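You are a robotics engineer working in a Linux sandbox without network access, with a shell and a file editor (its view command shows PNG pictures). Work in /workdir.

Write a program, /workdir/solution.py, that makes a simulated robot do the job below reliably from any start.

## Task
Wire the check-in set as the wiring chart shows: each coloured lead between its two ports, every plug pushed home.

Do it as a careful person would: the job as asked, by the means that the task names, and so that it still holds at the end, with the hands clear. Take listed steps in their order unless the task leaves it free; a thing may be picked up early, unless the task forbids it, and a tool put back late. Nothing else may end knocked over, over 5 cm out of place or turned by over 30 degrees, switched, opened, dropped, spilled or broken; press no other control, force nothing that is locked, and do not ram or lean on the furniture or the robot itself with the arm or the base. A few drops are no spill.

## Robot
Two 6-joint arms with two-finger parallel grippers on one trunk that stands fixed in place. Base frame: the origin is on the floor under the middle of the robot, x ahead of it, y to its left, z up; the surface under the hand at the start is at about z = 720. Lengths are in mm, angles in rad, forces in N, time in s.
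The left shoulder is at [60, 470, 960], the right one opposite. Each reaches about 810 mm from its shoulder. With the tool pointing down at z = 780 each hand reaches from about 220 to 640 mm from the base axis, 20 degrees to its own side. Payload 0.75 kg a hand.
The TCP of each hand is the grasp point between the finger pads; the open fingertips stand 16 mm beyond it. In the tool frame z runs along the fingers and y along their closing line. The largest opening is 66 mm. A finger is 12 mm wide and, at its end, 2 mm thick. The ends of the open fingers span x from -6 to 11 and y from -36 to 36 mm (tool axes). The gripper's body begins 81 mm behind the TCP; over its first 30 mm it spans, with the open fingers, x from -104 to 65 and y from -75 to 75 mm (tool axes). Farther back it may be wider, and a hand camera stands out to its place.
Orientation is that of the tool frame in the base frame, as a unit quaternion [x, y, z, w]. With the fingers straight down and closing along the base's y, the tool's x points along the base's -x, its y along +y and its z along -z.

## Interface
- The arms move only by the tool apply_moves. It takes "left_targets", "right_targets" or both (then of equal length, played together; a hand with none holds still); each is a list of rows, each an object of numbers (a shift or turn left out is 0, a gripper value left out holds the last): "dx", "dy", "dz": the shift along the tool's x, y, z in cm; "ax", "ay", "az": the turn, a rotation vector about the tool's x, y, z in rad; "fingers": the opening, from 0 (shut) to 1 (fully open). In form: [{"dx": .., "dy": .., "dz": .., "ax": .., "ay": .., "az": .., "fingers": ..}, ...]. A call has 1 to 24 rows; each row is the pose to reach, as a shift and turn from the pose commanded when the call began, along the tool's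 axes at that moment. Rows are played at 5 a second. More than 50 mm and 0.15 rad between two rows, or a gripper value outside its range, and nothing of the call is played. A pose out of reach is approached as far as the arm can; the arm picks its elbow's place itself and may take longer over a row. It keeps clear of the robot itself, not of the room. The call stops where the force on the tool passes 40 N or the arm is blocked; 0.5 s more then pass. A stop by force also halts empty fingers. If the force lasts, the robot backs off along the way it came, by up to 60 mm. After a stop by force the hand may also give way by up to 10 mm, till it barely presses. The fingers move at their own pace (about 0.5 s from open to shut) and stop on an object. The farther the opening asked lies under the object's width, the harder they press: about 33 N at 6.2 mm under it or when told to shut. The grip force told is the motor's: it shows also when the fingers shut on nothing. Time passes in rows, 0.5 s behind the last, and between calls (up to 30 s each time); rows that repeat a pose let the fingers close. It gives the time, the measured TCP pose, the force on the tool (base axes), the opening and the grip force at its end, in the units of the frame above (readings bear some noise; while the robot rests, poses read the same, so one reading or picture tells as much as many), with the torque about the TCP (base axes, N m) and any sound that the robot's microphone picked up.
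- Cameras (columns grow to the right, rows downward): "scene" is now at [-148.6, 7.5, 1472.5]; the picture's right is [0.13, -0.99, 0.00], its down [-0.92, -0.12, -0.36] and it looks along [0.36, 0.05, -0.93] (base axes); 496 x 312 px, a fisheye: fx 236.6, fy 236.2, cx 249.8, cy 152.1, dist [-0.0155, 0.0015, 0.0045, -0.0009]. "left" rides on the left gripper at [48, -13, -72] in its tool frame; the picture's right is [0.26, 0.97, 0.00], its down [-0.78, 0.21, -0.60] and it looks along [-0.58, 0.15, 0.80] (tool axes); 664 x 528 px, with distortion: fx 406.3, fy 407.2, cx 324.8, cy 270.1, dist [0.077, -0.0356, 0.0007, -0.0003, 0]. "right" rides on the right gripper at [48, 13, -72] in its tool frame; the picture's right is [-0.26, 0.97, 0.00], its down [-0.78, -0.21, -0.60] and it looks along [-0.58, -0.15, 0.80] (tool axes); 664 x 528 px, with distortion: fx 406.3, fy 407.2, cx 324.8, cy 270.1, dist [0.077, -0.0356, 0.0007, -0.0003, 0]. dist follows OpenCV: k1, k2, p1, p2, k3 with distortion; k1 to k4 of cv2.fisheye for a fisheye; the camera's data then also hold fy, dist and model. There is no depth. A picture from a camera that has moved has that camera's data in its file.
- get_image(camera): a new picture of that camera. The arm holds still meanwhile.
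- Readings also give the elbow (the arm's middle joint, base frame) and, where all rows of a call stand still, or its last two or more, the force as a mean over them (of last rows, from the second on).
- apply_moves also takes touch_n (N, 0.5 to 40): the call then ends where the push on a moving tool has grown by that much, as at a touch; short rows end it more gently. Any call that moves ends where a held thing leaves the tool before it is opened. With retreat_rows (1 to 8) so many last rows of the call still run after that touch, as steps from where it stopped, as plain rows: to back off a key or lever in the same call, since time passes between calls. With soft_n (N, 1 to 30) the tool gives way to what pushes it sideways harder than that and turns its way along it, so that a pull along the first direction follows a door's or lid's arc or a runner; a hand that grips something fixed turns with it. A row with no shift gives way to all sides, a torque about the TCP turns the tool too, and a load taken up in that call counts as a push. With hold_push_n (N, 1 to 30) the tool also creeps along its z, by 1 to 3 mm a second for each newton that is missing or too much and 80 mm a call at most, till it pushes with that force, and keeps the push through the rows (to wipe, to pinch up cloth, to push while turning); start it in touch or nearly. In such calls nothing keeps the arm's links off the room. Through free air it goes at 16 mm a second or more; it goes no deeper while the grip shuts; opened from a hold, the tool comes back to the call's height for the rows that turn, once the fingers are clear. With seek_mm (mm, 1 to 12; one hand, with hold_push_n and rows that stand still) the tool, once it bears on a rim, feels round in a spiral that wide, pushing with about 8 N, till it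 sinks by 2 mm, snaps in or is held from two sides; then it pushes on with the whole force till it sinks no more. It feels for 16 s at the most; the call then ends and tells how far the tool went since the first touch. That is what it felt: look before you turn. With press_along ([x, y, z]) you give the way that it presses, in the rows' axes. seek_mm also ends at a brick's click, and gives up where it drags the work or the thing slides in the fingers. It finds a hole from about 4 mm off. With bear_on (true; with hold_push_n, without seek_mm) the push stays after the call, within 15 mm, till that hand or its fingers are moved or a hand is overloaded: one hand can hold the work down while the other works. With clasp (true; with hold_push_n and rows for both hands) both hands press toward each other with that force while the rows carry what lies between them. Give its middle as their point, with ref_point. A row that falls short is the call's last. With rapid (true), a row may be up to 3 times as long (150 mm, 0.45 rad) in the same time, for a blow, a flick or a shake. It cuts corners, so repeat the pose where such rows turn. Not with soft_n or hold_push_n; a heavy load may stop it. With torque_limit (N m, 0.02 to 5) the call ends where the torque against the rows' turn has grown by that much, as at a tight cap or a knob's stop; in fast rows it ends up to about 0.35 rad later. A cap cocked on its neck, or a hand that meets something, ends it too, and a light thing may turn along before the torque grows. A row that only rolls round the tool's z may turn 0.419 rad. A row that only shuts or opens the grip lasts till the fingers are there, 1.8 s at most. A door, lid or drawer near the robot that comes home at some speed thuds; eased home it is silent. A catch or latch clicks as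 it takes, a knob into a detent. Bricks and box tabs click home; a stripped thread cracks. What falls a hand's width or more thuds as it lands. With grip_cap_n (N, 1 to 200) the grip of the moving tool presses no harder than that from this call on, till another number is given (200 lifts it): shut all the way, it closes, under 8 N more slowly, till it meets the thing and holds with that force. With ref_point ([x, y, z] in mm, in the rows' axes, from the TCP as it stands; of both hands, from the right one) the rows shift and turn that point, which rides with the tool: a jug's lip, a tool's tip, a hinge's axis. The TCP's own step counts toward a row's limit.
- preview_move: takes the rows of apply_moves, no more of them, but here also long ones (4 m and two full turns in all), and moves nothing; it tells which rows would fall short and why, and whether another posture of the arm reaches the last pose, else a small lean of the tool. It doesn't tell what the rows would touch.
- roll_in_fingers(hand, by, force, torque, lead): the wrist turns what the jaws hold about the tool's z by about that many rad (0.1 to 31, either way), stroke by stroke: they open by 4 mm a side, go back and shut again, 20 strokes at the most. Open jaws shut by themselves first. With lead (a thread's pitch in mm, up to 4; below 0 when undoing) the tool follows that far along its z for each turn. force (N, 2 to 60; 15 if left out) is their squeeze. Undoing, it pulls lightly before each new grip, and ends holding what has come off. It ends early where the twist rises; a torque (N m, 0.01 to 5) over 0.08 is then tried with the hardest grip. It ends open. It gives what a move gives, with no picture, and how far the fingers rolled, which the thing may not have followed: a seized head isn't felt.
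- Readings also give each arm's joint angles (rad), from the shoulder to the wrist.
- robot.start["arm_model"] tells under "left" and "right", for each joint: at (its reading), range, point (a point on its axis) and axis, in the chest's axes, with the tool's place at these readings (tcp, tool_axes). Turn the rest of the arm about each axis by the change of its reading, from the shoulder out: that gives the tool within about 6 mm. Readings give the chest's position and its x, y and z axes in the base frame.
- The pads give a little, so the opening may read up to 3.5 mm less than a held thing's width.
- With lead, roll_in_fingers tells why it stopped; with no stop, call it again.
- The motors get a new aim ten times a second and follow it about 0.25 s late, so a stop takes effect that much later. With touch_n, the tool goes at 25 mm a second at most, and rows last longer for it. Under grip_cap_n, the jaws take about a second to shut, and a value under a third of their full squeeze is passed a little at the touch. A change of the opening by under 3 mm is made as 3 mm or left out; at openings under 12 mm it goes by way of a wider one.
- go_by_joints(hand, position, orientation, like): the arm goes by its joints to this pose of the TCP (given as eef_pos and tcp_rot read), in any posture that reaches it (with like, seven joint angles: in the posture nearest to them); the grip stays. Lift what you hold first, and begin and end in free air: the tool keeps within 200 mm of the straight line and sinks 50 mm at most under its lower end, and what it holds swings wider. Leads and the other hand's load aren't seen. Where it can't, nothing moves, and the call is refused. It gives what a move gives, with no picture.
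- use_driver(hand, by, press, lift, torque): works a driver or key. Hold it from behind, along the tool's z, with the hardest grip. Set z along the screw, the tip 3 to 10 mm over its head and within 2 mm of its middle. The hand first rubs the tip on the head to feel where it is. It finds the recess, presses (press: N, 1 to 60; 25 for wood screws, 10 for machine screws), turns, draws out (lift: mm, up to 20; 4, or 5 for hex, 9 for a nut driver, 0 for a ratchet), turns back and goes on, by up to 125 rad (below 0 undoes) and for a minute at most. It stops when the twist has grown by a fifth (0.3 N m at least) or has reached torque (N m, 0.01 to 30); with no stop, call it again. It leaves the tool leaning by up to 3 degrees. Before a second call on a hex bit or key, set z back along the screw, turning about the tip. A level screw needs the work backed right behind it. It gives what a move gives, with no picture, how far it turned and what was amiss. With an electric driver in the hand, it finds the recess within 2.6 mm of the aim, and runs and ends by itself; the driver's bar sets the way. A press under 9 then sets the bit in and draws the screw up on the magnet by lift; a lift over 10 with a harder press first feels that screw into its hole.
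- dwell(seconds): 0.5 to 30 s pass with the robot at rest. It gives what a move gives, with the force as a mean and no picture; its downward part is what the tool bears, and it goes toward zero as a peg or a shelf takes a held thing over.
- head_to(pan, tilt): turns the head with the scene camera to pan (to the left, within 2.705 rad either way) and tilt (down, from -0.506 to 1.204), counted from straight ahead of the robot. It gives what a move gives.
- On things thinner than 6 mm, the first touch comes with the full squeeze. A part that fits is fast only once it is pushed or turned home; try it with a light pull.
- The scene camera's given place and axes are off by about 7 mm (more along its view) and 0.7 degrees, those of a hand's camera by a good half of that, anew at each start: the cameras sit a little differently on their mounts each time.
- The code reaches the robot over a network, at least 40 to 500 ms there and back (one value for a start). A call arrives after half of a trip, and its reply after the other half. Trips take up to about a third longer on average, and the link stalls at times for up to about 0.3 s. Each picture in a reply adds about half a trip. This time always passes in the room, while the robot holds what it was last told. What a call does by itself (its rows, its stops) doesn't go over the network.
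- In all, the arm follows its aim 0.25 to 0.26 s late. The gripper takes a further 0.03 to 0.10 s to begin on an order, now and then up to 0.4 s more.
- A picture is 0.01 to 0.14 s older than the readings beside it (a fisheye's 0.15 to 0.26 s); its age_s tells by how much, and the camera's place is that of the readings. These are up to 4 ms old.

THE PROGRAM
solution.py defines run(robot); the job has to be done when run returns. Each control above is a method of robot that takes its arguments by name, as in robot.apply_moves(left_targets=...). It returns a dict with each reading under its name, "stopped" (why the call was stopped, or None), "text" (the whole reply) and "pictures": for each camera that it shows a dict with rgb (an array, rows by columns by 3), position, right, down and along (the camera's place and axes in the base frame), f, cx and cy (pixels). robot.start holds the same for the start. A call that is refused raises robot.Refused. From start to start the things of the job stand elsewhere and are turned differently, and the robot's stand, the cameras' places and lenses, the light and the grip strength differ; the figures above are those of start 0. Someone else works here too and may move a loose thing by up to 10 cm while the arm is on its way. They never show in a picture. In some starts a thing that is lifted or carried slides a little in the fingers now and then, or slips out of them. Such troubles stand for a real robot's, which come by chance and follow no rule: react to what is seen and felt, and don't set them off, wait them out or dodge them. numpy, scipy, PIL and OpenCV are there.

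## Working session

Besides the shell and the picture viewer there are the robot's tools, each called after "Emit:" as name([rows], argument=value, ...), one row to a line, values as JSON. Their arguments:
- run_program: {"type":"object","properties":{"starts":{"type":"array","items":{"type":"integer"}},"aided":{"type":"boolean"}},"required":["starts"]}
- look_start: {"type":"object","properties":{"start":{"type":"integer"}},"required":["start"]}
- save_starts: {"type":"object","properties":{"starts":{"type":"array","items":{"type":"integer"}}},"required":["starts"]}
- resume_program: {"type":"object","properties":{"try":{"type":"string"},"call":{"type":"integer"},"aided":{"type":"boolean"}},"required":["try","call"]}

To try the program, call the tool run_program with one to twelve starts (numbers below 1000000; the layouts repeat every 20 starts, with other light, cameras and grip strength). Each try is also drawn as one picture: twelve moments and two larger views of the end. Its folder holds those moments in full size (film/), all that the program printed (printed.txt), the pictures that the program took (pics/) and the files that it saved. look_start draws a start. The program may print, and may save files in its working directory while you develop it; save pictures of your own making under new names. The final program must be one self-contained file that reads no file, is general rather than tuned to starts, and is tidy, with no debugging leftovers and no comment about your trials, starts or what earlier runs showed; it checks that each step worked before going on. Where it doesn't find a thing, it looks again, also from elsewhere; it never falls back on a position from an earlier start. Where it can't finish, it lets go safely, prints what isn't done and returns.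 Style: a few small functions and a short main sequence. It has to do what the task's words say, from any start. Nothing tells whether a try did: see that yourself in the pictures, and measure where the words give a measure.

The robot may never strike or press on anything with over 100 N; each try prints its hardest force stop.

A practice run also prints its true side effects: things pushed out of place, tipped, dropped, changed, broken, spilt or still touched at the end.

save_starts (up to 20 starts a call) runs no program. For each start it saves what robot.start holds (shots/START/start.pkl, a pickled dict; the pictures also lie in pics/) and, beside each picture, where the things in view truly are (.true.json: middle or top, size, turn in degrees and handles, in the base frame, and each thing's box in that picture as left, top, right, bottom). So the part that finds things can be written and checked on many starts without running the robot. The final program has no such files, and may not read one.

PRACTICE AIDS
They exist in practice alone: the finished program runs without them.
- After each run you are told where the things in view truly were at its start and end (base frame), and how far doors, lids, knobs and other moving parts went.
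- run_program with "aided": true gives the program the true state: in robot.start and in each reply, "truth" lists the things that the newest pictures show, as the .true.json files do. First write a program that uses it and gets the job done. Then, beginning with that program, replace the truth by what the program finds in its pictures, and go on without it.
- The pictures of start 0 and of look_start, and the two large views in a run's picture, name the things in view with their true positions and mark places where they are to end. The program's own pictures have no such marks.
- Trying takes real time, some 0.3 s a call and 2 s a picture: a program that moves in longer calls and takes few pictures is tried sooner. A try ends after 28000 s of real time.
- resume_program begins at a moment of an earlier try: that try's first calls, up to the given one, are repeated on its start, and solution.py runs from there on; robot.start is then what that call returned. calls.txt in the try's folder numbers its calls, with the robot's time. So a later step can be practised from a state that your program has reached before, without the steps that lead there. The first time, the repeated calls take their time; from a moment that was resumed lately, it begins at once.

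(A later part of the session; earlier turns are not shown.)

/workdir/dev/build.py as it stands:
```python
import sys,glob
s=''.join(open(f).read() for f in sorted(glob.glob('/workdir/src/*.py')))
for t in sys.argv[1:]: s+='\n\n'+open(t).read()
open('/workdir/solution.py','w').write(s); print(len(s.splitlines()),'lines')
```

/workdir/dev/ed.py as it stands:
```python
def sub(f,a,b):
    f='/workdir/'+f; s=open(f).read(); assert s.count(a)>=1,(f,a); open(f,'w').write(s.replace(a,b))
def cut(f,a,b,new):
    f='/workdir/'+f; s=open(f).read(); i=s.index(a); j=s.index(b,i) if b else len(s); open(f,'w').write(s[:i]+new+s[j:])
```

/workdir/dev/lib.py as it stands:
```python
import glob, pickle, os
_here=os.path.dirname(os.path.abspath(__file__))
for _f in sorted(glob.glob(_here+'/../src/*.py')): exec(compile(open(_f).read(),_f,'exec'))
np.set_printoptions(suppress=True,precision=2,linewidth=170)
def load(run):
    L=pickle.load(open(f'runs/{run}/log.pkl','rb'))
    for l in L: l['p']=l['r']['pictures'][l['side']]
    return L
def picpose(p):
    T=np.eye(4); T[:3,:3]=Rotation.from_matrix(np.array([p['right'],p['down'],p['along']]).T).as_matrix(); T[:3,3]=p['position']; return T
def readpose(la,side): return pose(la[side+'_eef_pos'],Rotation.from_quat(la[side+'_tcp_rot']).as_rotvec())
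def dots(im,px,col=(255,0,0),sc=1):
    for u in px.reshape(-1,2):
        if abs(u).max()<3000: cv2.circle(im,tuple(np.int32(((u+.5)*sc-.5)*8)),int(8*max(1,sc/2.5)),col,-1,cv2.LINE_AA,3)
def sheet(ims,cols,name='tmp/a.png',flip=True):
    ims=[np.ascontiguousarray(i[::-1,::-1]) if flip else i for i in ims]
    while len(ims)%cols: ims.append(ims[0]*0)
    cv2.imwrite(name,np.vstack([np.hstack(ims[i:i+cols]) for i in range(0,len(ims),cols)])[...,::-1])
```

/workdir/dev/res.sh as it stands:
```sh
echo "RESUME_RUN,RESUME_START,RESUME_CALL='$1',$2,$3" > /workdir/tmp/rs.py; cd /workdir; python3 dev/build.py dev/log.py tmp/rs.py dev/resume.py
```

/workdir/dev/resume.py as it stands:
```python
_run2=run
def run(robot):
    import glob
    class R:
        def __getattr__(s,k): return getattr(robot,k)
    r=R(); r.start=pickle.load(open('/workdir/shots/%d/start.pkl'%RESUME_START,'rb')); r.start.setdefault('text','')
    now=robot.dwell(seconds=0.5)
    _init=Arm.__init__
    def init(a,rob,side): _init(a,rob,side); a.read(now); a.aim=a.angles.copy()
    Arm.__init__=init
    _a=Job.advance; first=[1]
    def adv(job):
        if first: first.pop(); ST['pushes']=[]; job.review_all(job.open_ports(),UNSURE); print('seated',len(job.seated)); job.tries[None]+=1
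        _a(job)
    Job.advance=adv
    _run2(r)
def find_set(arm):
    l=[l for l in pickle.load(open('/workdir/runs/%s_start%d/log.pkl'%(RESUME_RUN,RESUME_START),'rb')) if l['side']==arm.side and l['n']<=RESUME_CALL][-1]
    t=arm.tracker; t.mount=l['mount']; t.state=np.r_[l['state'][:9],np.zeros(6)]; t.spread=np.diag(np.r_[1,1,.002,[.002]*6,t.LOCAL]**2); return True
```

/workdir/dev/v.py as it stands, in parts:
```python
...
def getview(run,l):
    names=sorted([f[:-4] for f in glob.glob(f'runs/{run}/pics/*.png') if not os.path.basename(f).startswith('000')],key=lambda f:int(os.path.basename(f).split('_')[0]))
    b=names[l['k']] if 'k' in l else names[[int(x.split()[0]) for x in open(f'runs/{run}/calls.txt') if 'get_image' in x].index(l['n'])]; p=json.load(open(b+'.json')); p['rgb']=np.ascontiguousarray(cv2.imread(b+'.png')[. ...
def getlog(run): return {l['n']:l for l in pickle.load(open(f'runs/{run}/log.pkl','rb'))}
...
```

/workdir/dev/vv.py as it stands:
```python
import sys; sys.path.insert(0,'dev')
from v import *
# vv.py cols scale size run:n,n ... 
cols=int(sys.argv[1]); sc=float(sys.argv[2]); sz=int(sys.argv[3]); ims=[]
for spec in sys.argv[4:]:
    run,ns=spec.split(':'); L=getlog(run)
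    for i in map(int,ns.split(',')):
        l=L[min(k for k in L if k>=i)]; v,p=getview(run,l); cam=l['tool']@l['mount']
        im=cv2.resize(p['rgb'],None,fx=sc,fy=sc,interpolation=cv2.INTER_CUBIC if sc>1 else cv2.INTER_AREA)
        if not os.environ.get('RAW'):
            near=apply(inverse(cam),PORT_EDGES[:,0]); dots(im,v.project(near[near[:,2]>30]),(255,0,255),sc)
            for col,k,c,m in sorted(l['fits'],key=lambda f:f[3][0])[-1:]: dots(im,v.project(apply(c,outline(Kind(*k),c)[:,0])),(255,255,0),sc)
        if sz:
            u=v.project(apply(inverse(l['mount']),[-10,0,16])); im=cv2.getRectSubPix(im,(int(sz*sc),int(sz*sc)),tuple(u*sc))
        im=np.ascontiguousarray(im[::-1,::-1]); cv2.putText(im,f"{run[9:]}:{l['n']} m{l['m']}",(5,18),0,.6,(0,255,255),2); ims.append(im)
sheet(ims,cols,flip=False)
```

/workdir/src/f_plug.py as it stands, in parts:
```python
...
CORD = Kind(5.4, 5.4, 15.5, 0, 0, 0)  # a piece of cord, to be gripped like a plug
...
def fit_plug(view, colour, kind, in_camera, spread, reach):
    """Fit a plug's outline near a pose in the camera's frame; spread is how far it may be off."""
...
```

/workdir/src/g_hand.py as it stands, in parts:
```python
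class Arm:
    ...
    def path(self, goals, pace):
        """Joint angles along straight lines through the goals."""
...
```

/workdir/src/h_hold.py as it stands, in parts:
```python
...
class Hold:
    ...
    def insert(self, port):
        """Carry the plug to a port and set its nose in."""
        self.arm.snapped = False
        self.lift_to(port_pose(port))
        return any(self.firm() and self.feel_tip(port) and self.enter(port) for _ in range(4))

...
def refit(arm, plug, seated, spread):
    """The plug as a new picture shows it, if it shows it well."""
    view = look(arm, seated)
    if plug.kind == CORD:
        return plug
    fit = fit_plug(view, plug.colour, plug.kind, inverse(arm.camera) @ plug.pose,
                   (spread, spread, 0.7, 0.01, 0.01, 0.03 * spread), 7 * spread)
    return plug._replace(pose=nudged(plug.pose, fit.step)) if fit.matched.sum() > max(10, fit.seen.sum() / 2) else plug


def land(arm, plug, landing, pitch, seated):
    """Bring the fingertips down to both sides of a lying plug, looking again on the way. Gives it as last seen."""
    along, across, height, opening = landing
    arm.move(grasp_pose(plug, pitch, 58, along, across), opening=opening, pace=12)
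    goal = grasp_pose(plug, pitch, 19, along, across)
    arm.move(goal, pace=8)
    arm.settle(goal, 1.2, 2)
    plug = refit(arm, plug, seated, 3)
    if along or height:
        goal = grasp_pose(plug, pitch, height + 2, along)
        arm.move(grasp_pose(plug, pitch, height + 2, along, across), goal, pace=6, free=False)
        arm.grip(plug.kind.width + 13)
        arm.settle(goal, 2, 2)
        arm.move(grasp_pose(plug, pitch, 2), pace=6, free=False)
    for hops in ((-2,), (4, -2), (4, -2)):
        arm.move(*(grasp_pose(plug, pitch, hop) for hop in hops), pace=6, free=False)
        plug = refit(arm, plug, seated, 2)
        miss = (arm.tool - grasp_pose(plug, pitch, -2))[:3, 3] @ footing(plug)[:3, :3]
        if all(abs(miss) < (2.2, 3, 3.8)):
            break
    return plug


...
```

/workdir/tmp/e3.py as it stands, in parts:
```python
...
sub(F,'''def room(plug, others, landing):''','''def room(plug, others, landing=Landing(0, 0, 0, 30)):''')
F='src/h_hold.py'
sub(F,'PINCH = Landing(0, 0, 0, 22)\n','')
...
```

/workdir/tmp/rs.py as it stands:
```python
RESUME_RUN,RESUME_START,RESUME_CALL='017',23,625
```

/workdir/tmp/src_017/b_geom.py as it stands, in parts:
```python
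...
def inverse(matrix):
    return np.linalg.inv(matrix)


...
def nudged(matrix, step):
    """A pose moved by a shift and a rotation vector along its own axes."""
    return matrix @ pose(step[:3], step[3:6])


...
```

Emit:
resume_program(try="017_start28", call=729)

```text
start 28: the program ran to its end; ended at 1404 s after 171 calls; force stops 3, the hardest at 40 N; side effects: none; picture: runs/021_start28/film.png
truly, at the start (base frame, mm): green lead middle [284.0, 130.0, 723.0]; green plug middle [389.0, 204.0, 725.0], turned -85.0 degrees; green plug middle [400.0, 73.0, 725.0], turned -85.0 degrees; orange lead middle [330.0, -109.0, 723.0]; orange plug middle [412.0, -9.0, 725.0], turned -70.0 degrees; orange plug middle [457.0, -133.0, 725.0], turned -70.0 degrees; blue lead middle [277.0, -22.0, 724.0]; blue plug middle [394.0, 36.0, 727.0], turned -94.0 degrees; blue plug middle [386.0, -95.0, 727.0], turned -93.0 degrees; red lead middle [281.0, -317.0, 723.0]; red plug middle [391.0, -249.0, 726.0], turned -89.0 degrees; red plug middle [393.0, -381.0, 726.0], turned -89.0 degrees; short rail middle [325.0, 397.0, 728.0], turned 0.0 degrees; short rail middle [325.0, 443.0, 728.0], turned 0.0 degrees
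truly, at the end (base frame, mm): green lead middle [363.0, 140.0, 739.0]; green plug middle [466.0, 237.0, 761.0], turned -89.0 degrees; orange lead middle [362.0, 46.0, 739.0]; orange plug middle [466.0, 128.0, 761.0], turned -90.0 degrees; blue lead middle [383.0, -120.0, 745.0]; blue plug middle [469.0, -240.0, 761.0], turned -90.0 degrees; red lead middle [365.0, -248.0, 739.0]; red plug middle [466.0, -142.0, 761.0], turned -90.0 degrees; red plug middle [466.0, -354.0, 761.0], turned -91.0 degrees; short rail middle [325.0, 397.0, 728.0], turned 0.0 degrees; short rail middle [325.0, 443.0, 728.0], turned 0.0 degrees; long rail middle [380.0, 489.0, 728.0], turned 0.0 degrees; long rail middle [380.0, 535.0, 728.0], turned 0.0 degrees; side wall middle [425.0, 588.0, 754.0], turned 0.0 degrees; side wall middle [425.0, 632.0, 754.0], turned 0.0 degrees; wall stand middle [425.0, 610.0, 728.0], turned -90.0 degrees
seated 7
[33] DRAW oA [-15, -78, -34] drag l0.5 [-96, -25, -27] by [-60.   0.] L(0,0,21)r5 w2.2
[54] r30 oA [-66, -64, -39] L(20,0,0,26)r5 put
[87] r30 oA [-44, -15, -10] f-0.9 in@6 ok@22/1.7,-1.6 x-0.4 USB 2
review x-0.3 x-0.7 x-0.3 x-0.2 x-0.4 x-0.6 x0.6 x-0.2
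All leads are plugged in.
calls 170 t 1403.6 cpu 10
```

```bash
cd /workdir && sh dev/res.sh 017 26 806
```

```text
1570 lines
```

Emit:
resume_program(try="017_start26", call=806)

```text
start 26: the program ran to its end; ended at 1226 s after 134 calls; force stops 6, the hardest at 41 N; side effects: none; picture: runs/022_start26/film.png
truly, at the start (base frame, mm): green lead middle [395.0, 232.0, 723.0]; green plug middle [504.0, 299.0, 725.0], turned -89.0 degrees; green plug middle [506.0, 167.0, 725.0], turned -89.0 degrees; orange lead middle [351.0, 35.0, 723.0]; orange plug middle [479.0, 29.0, 725.0], turned -124.0 degrees; orange plug middle [406.0, -82.0, 725.0], turned -124.0 degrees; blue lead middle [351.0, -153.0, 723.0]; blue plug middle [480.0, -98.0, 727.0], turned -106.0 degrees; blue plug middle [443.0, -224.0, 727.0], turned -106.0 degrees; red lead middle [389.0, -378.0, 723.0]; red plug middle [498.0, -308.0, 726.0], turned -88.0 degrees; red plug middle [503.0, -440.0, 726.0], turned -88.0 degrees; short rail middle [375.0, 347.0, 728.0], turned 0.0 degrees; short rail middle [375.0, 393.0, 728.0], turned 0.0 degrees
truly, at the end (base frame, mm): green lead middle [413.0, 89.0, 742.0]; green plug middle [516.0, -8.0, 761.0], turned -90.0 degrees; orange lead middle [408.0, 13.0, 740.0]; orange plug middle [516.0, 78.0, 761.0], turned -90.0 degrees; orange plug middle [516.0, -54.0, 761.0], turned -90.0 degrees; blue lead middle [412.0, -237.0, 740.0]; blue plug middle [519.0, -290.0, 761.0], turned -90.0 degrees; red lead middle [414.0, -299.0, 743.0]; red plug middle [516.0, -404.0, 761.0], turned -90.0 degrees; short rail middle [375.0, 393.0, 728.0], turned 0.0 degrees; short rail middle [375.0, 347.0, 728.0], turned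 0.0 degrees; long rail middle [430.0, 439.0, 728.0], turned 0.0 degrees; long rail middle [430.0, 485.0, 728.0], turned 0.0 degrees; side wall middle [475.0, 538.0, 754.0], turned 0.0 degrees; side wall middle [475.0, 582.0, 754.0], turned 0.0 degrees; wall stand middle [475.0, 560.0, 728.0], turned -90.0 degrees
seated 7
[28] DRAW gC [-24, 377, 44] drag l0.5 [-71, 331, 44] by [-50.7 -30. ] L(0,0,21)r5 w2.5
[47] l30 gC [-72, 347, 43] f-0.7 in@15 ok@15/1.1,-0.5 x-0.8 PRINTER
review x-0.4 x-0.1 x-0.5 x0.1 x0.1 x0.0 x-0.2 x-0.0
All leads are plugged in.
calls 133 t 1226.3 cpu 8
```

```bash
cd /workdir && sh dev/res.sh 017 23 625
```

```text
1570 lines
```

Emit:
resume_program(try="017_start23", call=625)

```text
start 23: the program ran to its end; ended at 1065 s after 274 calls; force stops 3, the hardest at 40 N; side effects: none; picture: runs/023_start23/film.png
truly, at the start (base frame, mm): green lead middle [378.0, 176.0, 723.0]; green plug middle [494.0, 232.0, 725.0], turned -95.0 degrees; green plug middle [482.0, 100.0, 725.0], turned -95.0 degrees; orange lead middle [343.0, -150.0, 723.0]; orange plug middle [415.0, -51.0, 725.0], turned -70.0 degrees; orange plug middle [476.0, -167.0, 725.0], turned -72.0 degrees; blue lead middle [314.0, -181.0, 724.0]; blue plug middle [448.0, -105.0, 727.0], turned -81.0 degrees; blue plug middle [401.0, -275.0, 727.0], turned -100.0 degrees; red lead middle [347.0, -343.0, 723.0]; red plug middle [471.0, -304.0, 726.0], turned -103.0 degrees; red plug middle [441.0, -433.0, 726.0], turned -103.0 degrees; short rail middle [375.0, 347.0, 728.0], turned 0.0 degrees; wiring chart middle [767.0, -201.0, 853.0], turned -92.0 degrees; short rail middle [375.0, 393.0, 728.0], turned 0.0 degrees
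truly, at the end (base frame, mm): green lead middle [413.0, 89.0, 740.0]; green plug middle [516.0, 188.0, 761.0], turned -90.0 degrees; orange lead middle [415.0, -12.0, 739.0]; orange plug middle [516.0, 78.0, 761.0], turned -89.0 degrees; blue lead middle [429.0, -176.0, 739.0]; blue plug middle [518.0, -145.0, 761.0], turned -92.0 degrees; blue plug middle [519.0, -290.0, 761.0], turned -90.0 degrees; red lead middle [415.0, -297.0, 740.0]; red plug middle [516.0, -404.0, 761.0], turned -91.0 degrees; short rail middle [375.0, 393.0, 728.0], turned 0.0 degrees; short rail middle [375.0, 347.0, 728.0], turned 0.0 degrees; long rail middle [430.0, 439.0, 728.0], turned 0.0 degrees; long rail middle [430.0, 485.0, 728.0], turned 0.0 degrees; side wall middle [475.0, 538.0, 754.0], turned 0.0 degrees; side wall middle [475.0, 582.0, 754.0], turned 0.0 degrees; wall stand middle [475.0, 560.0, 728.0], turned -90.0 degrees
seated 6
[37] r30 oA [-37, -66, -14] L(0,0,12,0)r5 put
[75] l30 oC [-78, 179, 29] f-0.0 NOIN@15 f0.1 in@12 ok@15/0.6,-0.3 x-0.3 KEY WRITER
[191] r30 oA [-20, 34, 26] f1.2 in@6 ok@15/1.0,0.1 x0.1 USB 2
review x-0.5 x0.1 x-0.2 x-0.4 x-0.0 x-0.6 x0.1 x-0.3
All leads are plugged in.
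calls 273 t 1064.7 cpu 16
```

```bash
cd /workdir && grep -A12 -E "^\[54\] PICK" runs/021_start28/log.txt | cut -c1-170; grep -A14 -E "^\[37\] PICK" runs/023_start23/log.txt | cut -c1-170; sed -i "s/b=names\[l\['k'\]\] if 'k' in l/b=names[l['k']+(len(names)-getlog(run)[max(getlog(run))]['k']-1 if int(run[:3])>17 and not glob.glob(f'runs\/{run}\/pics\/000*') else 0)] if 'k' in l/" dev/v.py; ls runs/023_start23/pics | wc -l; python3 -c "
import pickle;L=pickle.load(open('runs/023_start23/log.pkl','rb'));print(L[0]['k'],L[-1]['k'],L[0]['n'])"; ls runs/023_start23/pics | sort -n | head -3; grep -m3 -n get_image <(tail -n +626 runs/023_start23/calls.txt)
```

```text
[54] PICK [54] r30 oA [-66, -64, -39]
[62]   refit (42, 52) [-0.2  0.   0.2 -0.  -0.1 -0.2] tips [ 2.5 -0.2 18. ]
[67]   refit (6, 58) [ 0.  0.  0.  0. -0.  0.] tips [-11.    0.7   0.2]
[69]   refit (8, 57) [ 0.  0.  0.  0. -0.  0.] tips [-13.8   2.5   0.3]
[71]   refit (6, 55) [ 0.  0.  0.  0. -0.  0.] tips [-13.6   1.9   0.2]
[74]   nose [-67.3 -17.8 -13.1   0.3   0.2 -37.5] in [  7.8  -0.  -13.6   0.3   0.7   1.9] (32, 45) 1 m 0 True False w 16.1 
[74] PICKED True 16.1 (32, 45)
[76]   nose [-40.4  -3.6  35.6  -0.2   0.4  -0.4] in [  7.3   0.2 -13.3   0.7   0.8   2. ] (35, 45) 1 m 50 True False w 16.1 
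[78]   nose [-42.8   1.   36.6   0.    0.1   0.7] in [  7.2   0.3 -13.3   1.    1.    2. ] (37, 45) 1 m 53 True False w 16.1 
[80]   nose [-35.    1.7 -19.    0.4  -0.3   0. ] in [  7.3   0.1 -13.3   1.3   0.7   1.7] (40, 45) 1 m 39 True False w 16.1 
[83] PUT [-45.  46.   0.]
[83] DONE [54] r30 oA [-66, -64, -39] L(20,0,0,26)r5 put
[87] OVER {('orange', 'green'): 5, ('blue', 'red'): 3, ('blue', 'orange'): 2}
[37] PICK [37] r30 oA [-37, -66, -14]
[43]   refit (32, 50) [-0.5  0.4  0.2  0.2  0.3  0.5] tips [-15.5  -0.7  18.9]
[50]   refit (47, 57) [-0.  -0.2 -0.1  0.3  0.5 -0.4] tips [-13.2  -1.1   6.2]
[52]   refit (51, 57) [-0.6  0.1  0.2  0.1  0.2 -0.2] tips [-12.9  -0.3   6.1]
[54]   refit (52, 57) [-0.2  0.1  0.1 -0.   0.2 -0.2] tips [-12.8  -0.2   6.1]
[57]   nose [-42.1 -19.4 -17.1   0.    0.2 -13.6] in [ 12.5  -0.2 -19.4  -0.3   0.6   0.1] (47, 47) 1 m 27 True False w 15.8 
[57] PICKED True 15.8 (47, 47)
[59]   nose [-45.8  -0.8  37.7  -0.5   0.6   0.3] in [ 12.5  -0.1 -19.5  -0.4   0.9   0.1] (41, 48) 1 m 63 True False w 15.8 
[61]   nose [-38.6  -1.   40.1   0.2  -0.5   0.1] in [ 12.6  -0.2 -19.6  -0.4   0.7   0.1] (38, 48) 1 m 78 True False w 15.8 
[63]   nose [-36.7   1.6 -20.3   0.2  -0.3   0.1] in [ 12.5  -0.2 -19.5  -0.4   0.8  -0. ] (42, 47) 1 m 38 True False w 15.8 
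[66] PUT [-45.  46.   0.]
[66] DONE [37] r30 oA [-37, -66, -14] L(0,0,12,0)r5 put
[75] OVER {('orange', 'green'): 3, ('blue', 'orange'): 1, ('red', 'blue'): 1}
[75] SEARCH from 66 [('oA', [-34, 51, 30], 1.0), ('oC', [-78, 179, 29], 0.98)]
[75] LAND Landing(along=0, across=0, height=0, opening=30.0) 5.0
146
0 71 5
678_left.json
678_left.png
685_right.json
6:631 756.3 s get_image
8:633 758.1 s get_image
10:635 759.9 s get_image
```

```bash
cd /workdir && ls runs/023_start23/pics | sort -n | awk -F_ '{print $1}' | uniq | tr '\n' ' ' | cut -c1-200; ls runs/023_start23/film; python3 dev/vv.py 4 0.6 0 023_start23:43,50,54,57 021_start28:62,67,71,74
```

```text
678 685 687 689 691 693 695 697 699 702 704 706 708 710 712 714 717 721 724 731 733 735 738 740 742 744 749 751 753 757 760 765 767 770 772 774 776 786 790 792 799 806 820 822 832 836 838 845 852 870 
00_0s.png
01_37s.png
02_88s.png
03_123s.png
04_178s.png
05_245s.png
06_379s.png
07_523s.png
08_646s.png
09_754s.png
10_929s.png
11_1065s.png
```

View /workdir/tmp/a.png

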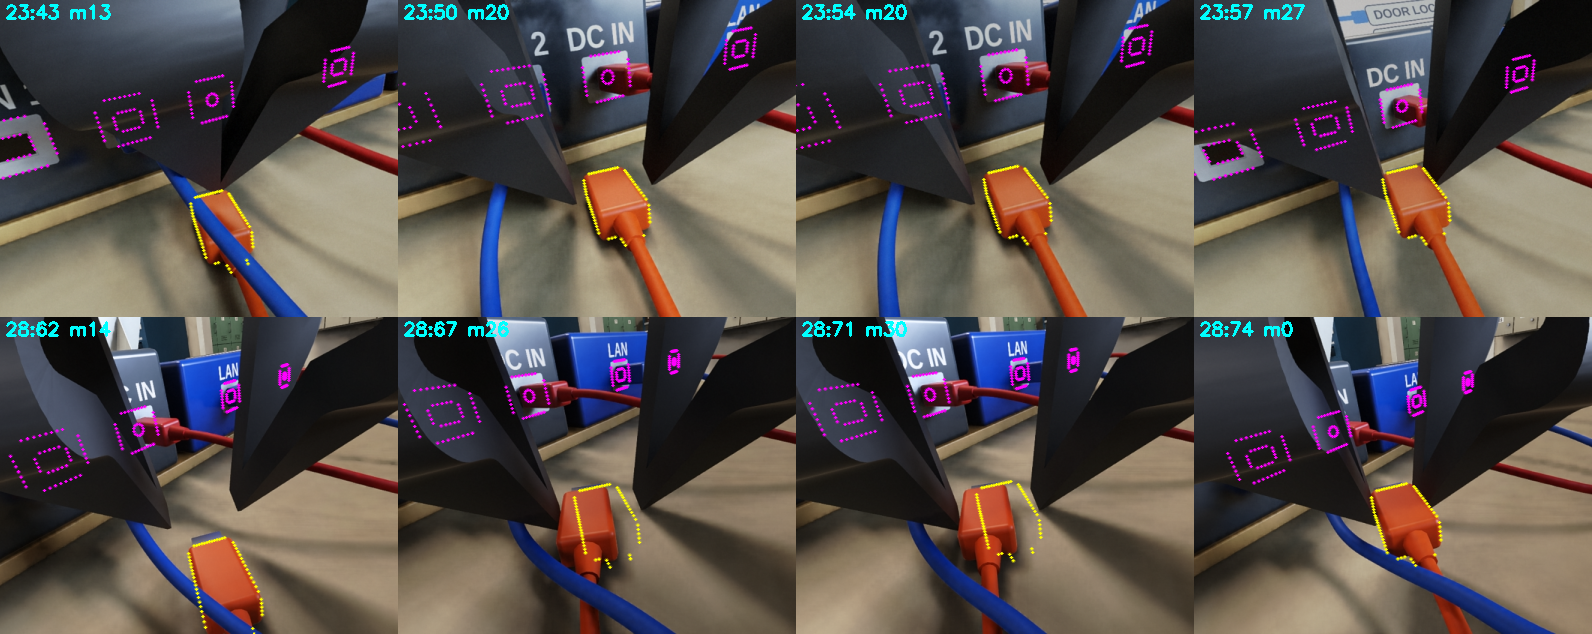

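```bash
cd /workdir && cat > tmp/e5.py <<'EOF'
import sys; sys.path.insert(0,'dev')
from ed import *
F='src/h_hold.py'
cut(F,'    if plug.kind == CORD:\n        return plug','def land(','''    for off in (spread, 6) if plug.kind != CORD else ():
        fit = fit_plug(view, plug.colour, plug.kind, inverse(arm.camera) @ plug.pose,
                       (off, off, 0.7, 0.01, 0.01, 0.03 * off), 7 * off)
        if fit.matched.sum() > max(10, fit.seen.sum() / 2):
            return plug._replace(pose=nudged(plug.pose, fit.step))
    return plug


''')
EOF
python3 tmp/e5.py; python3 dev/build.py dev/log.py
```

```text
1547 lines
```

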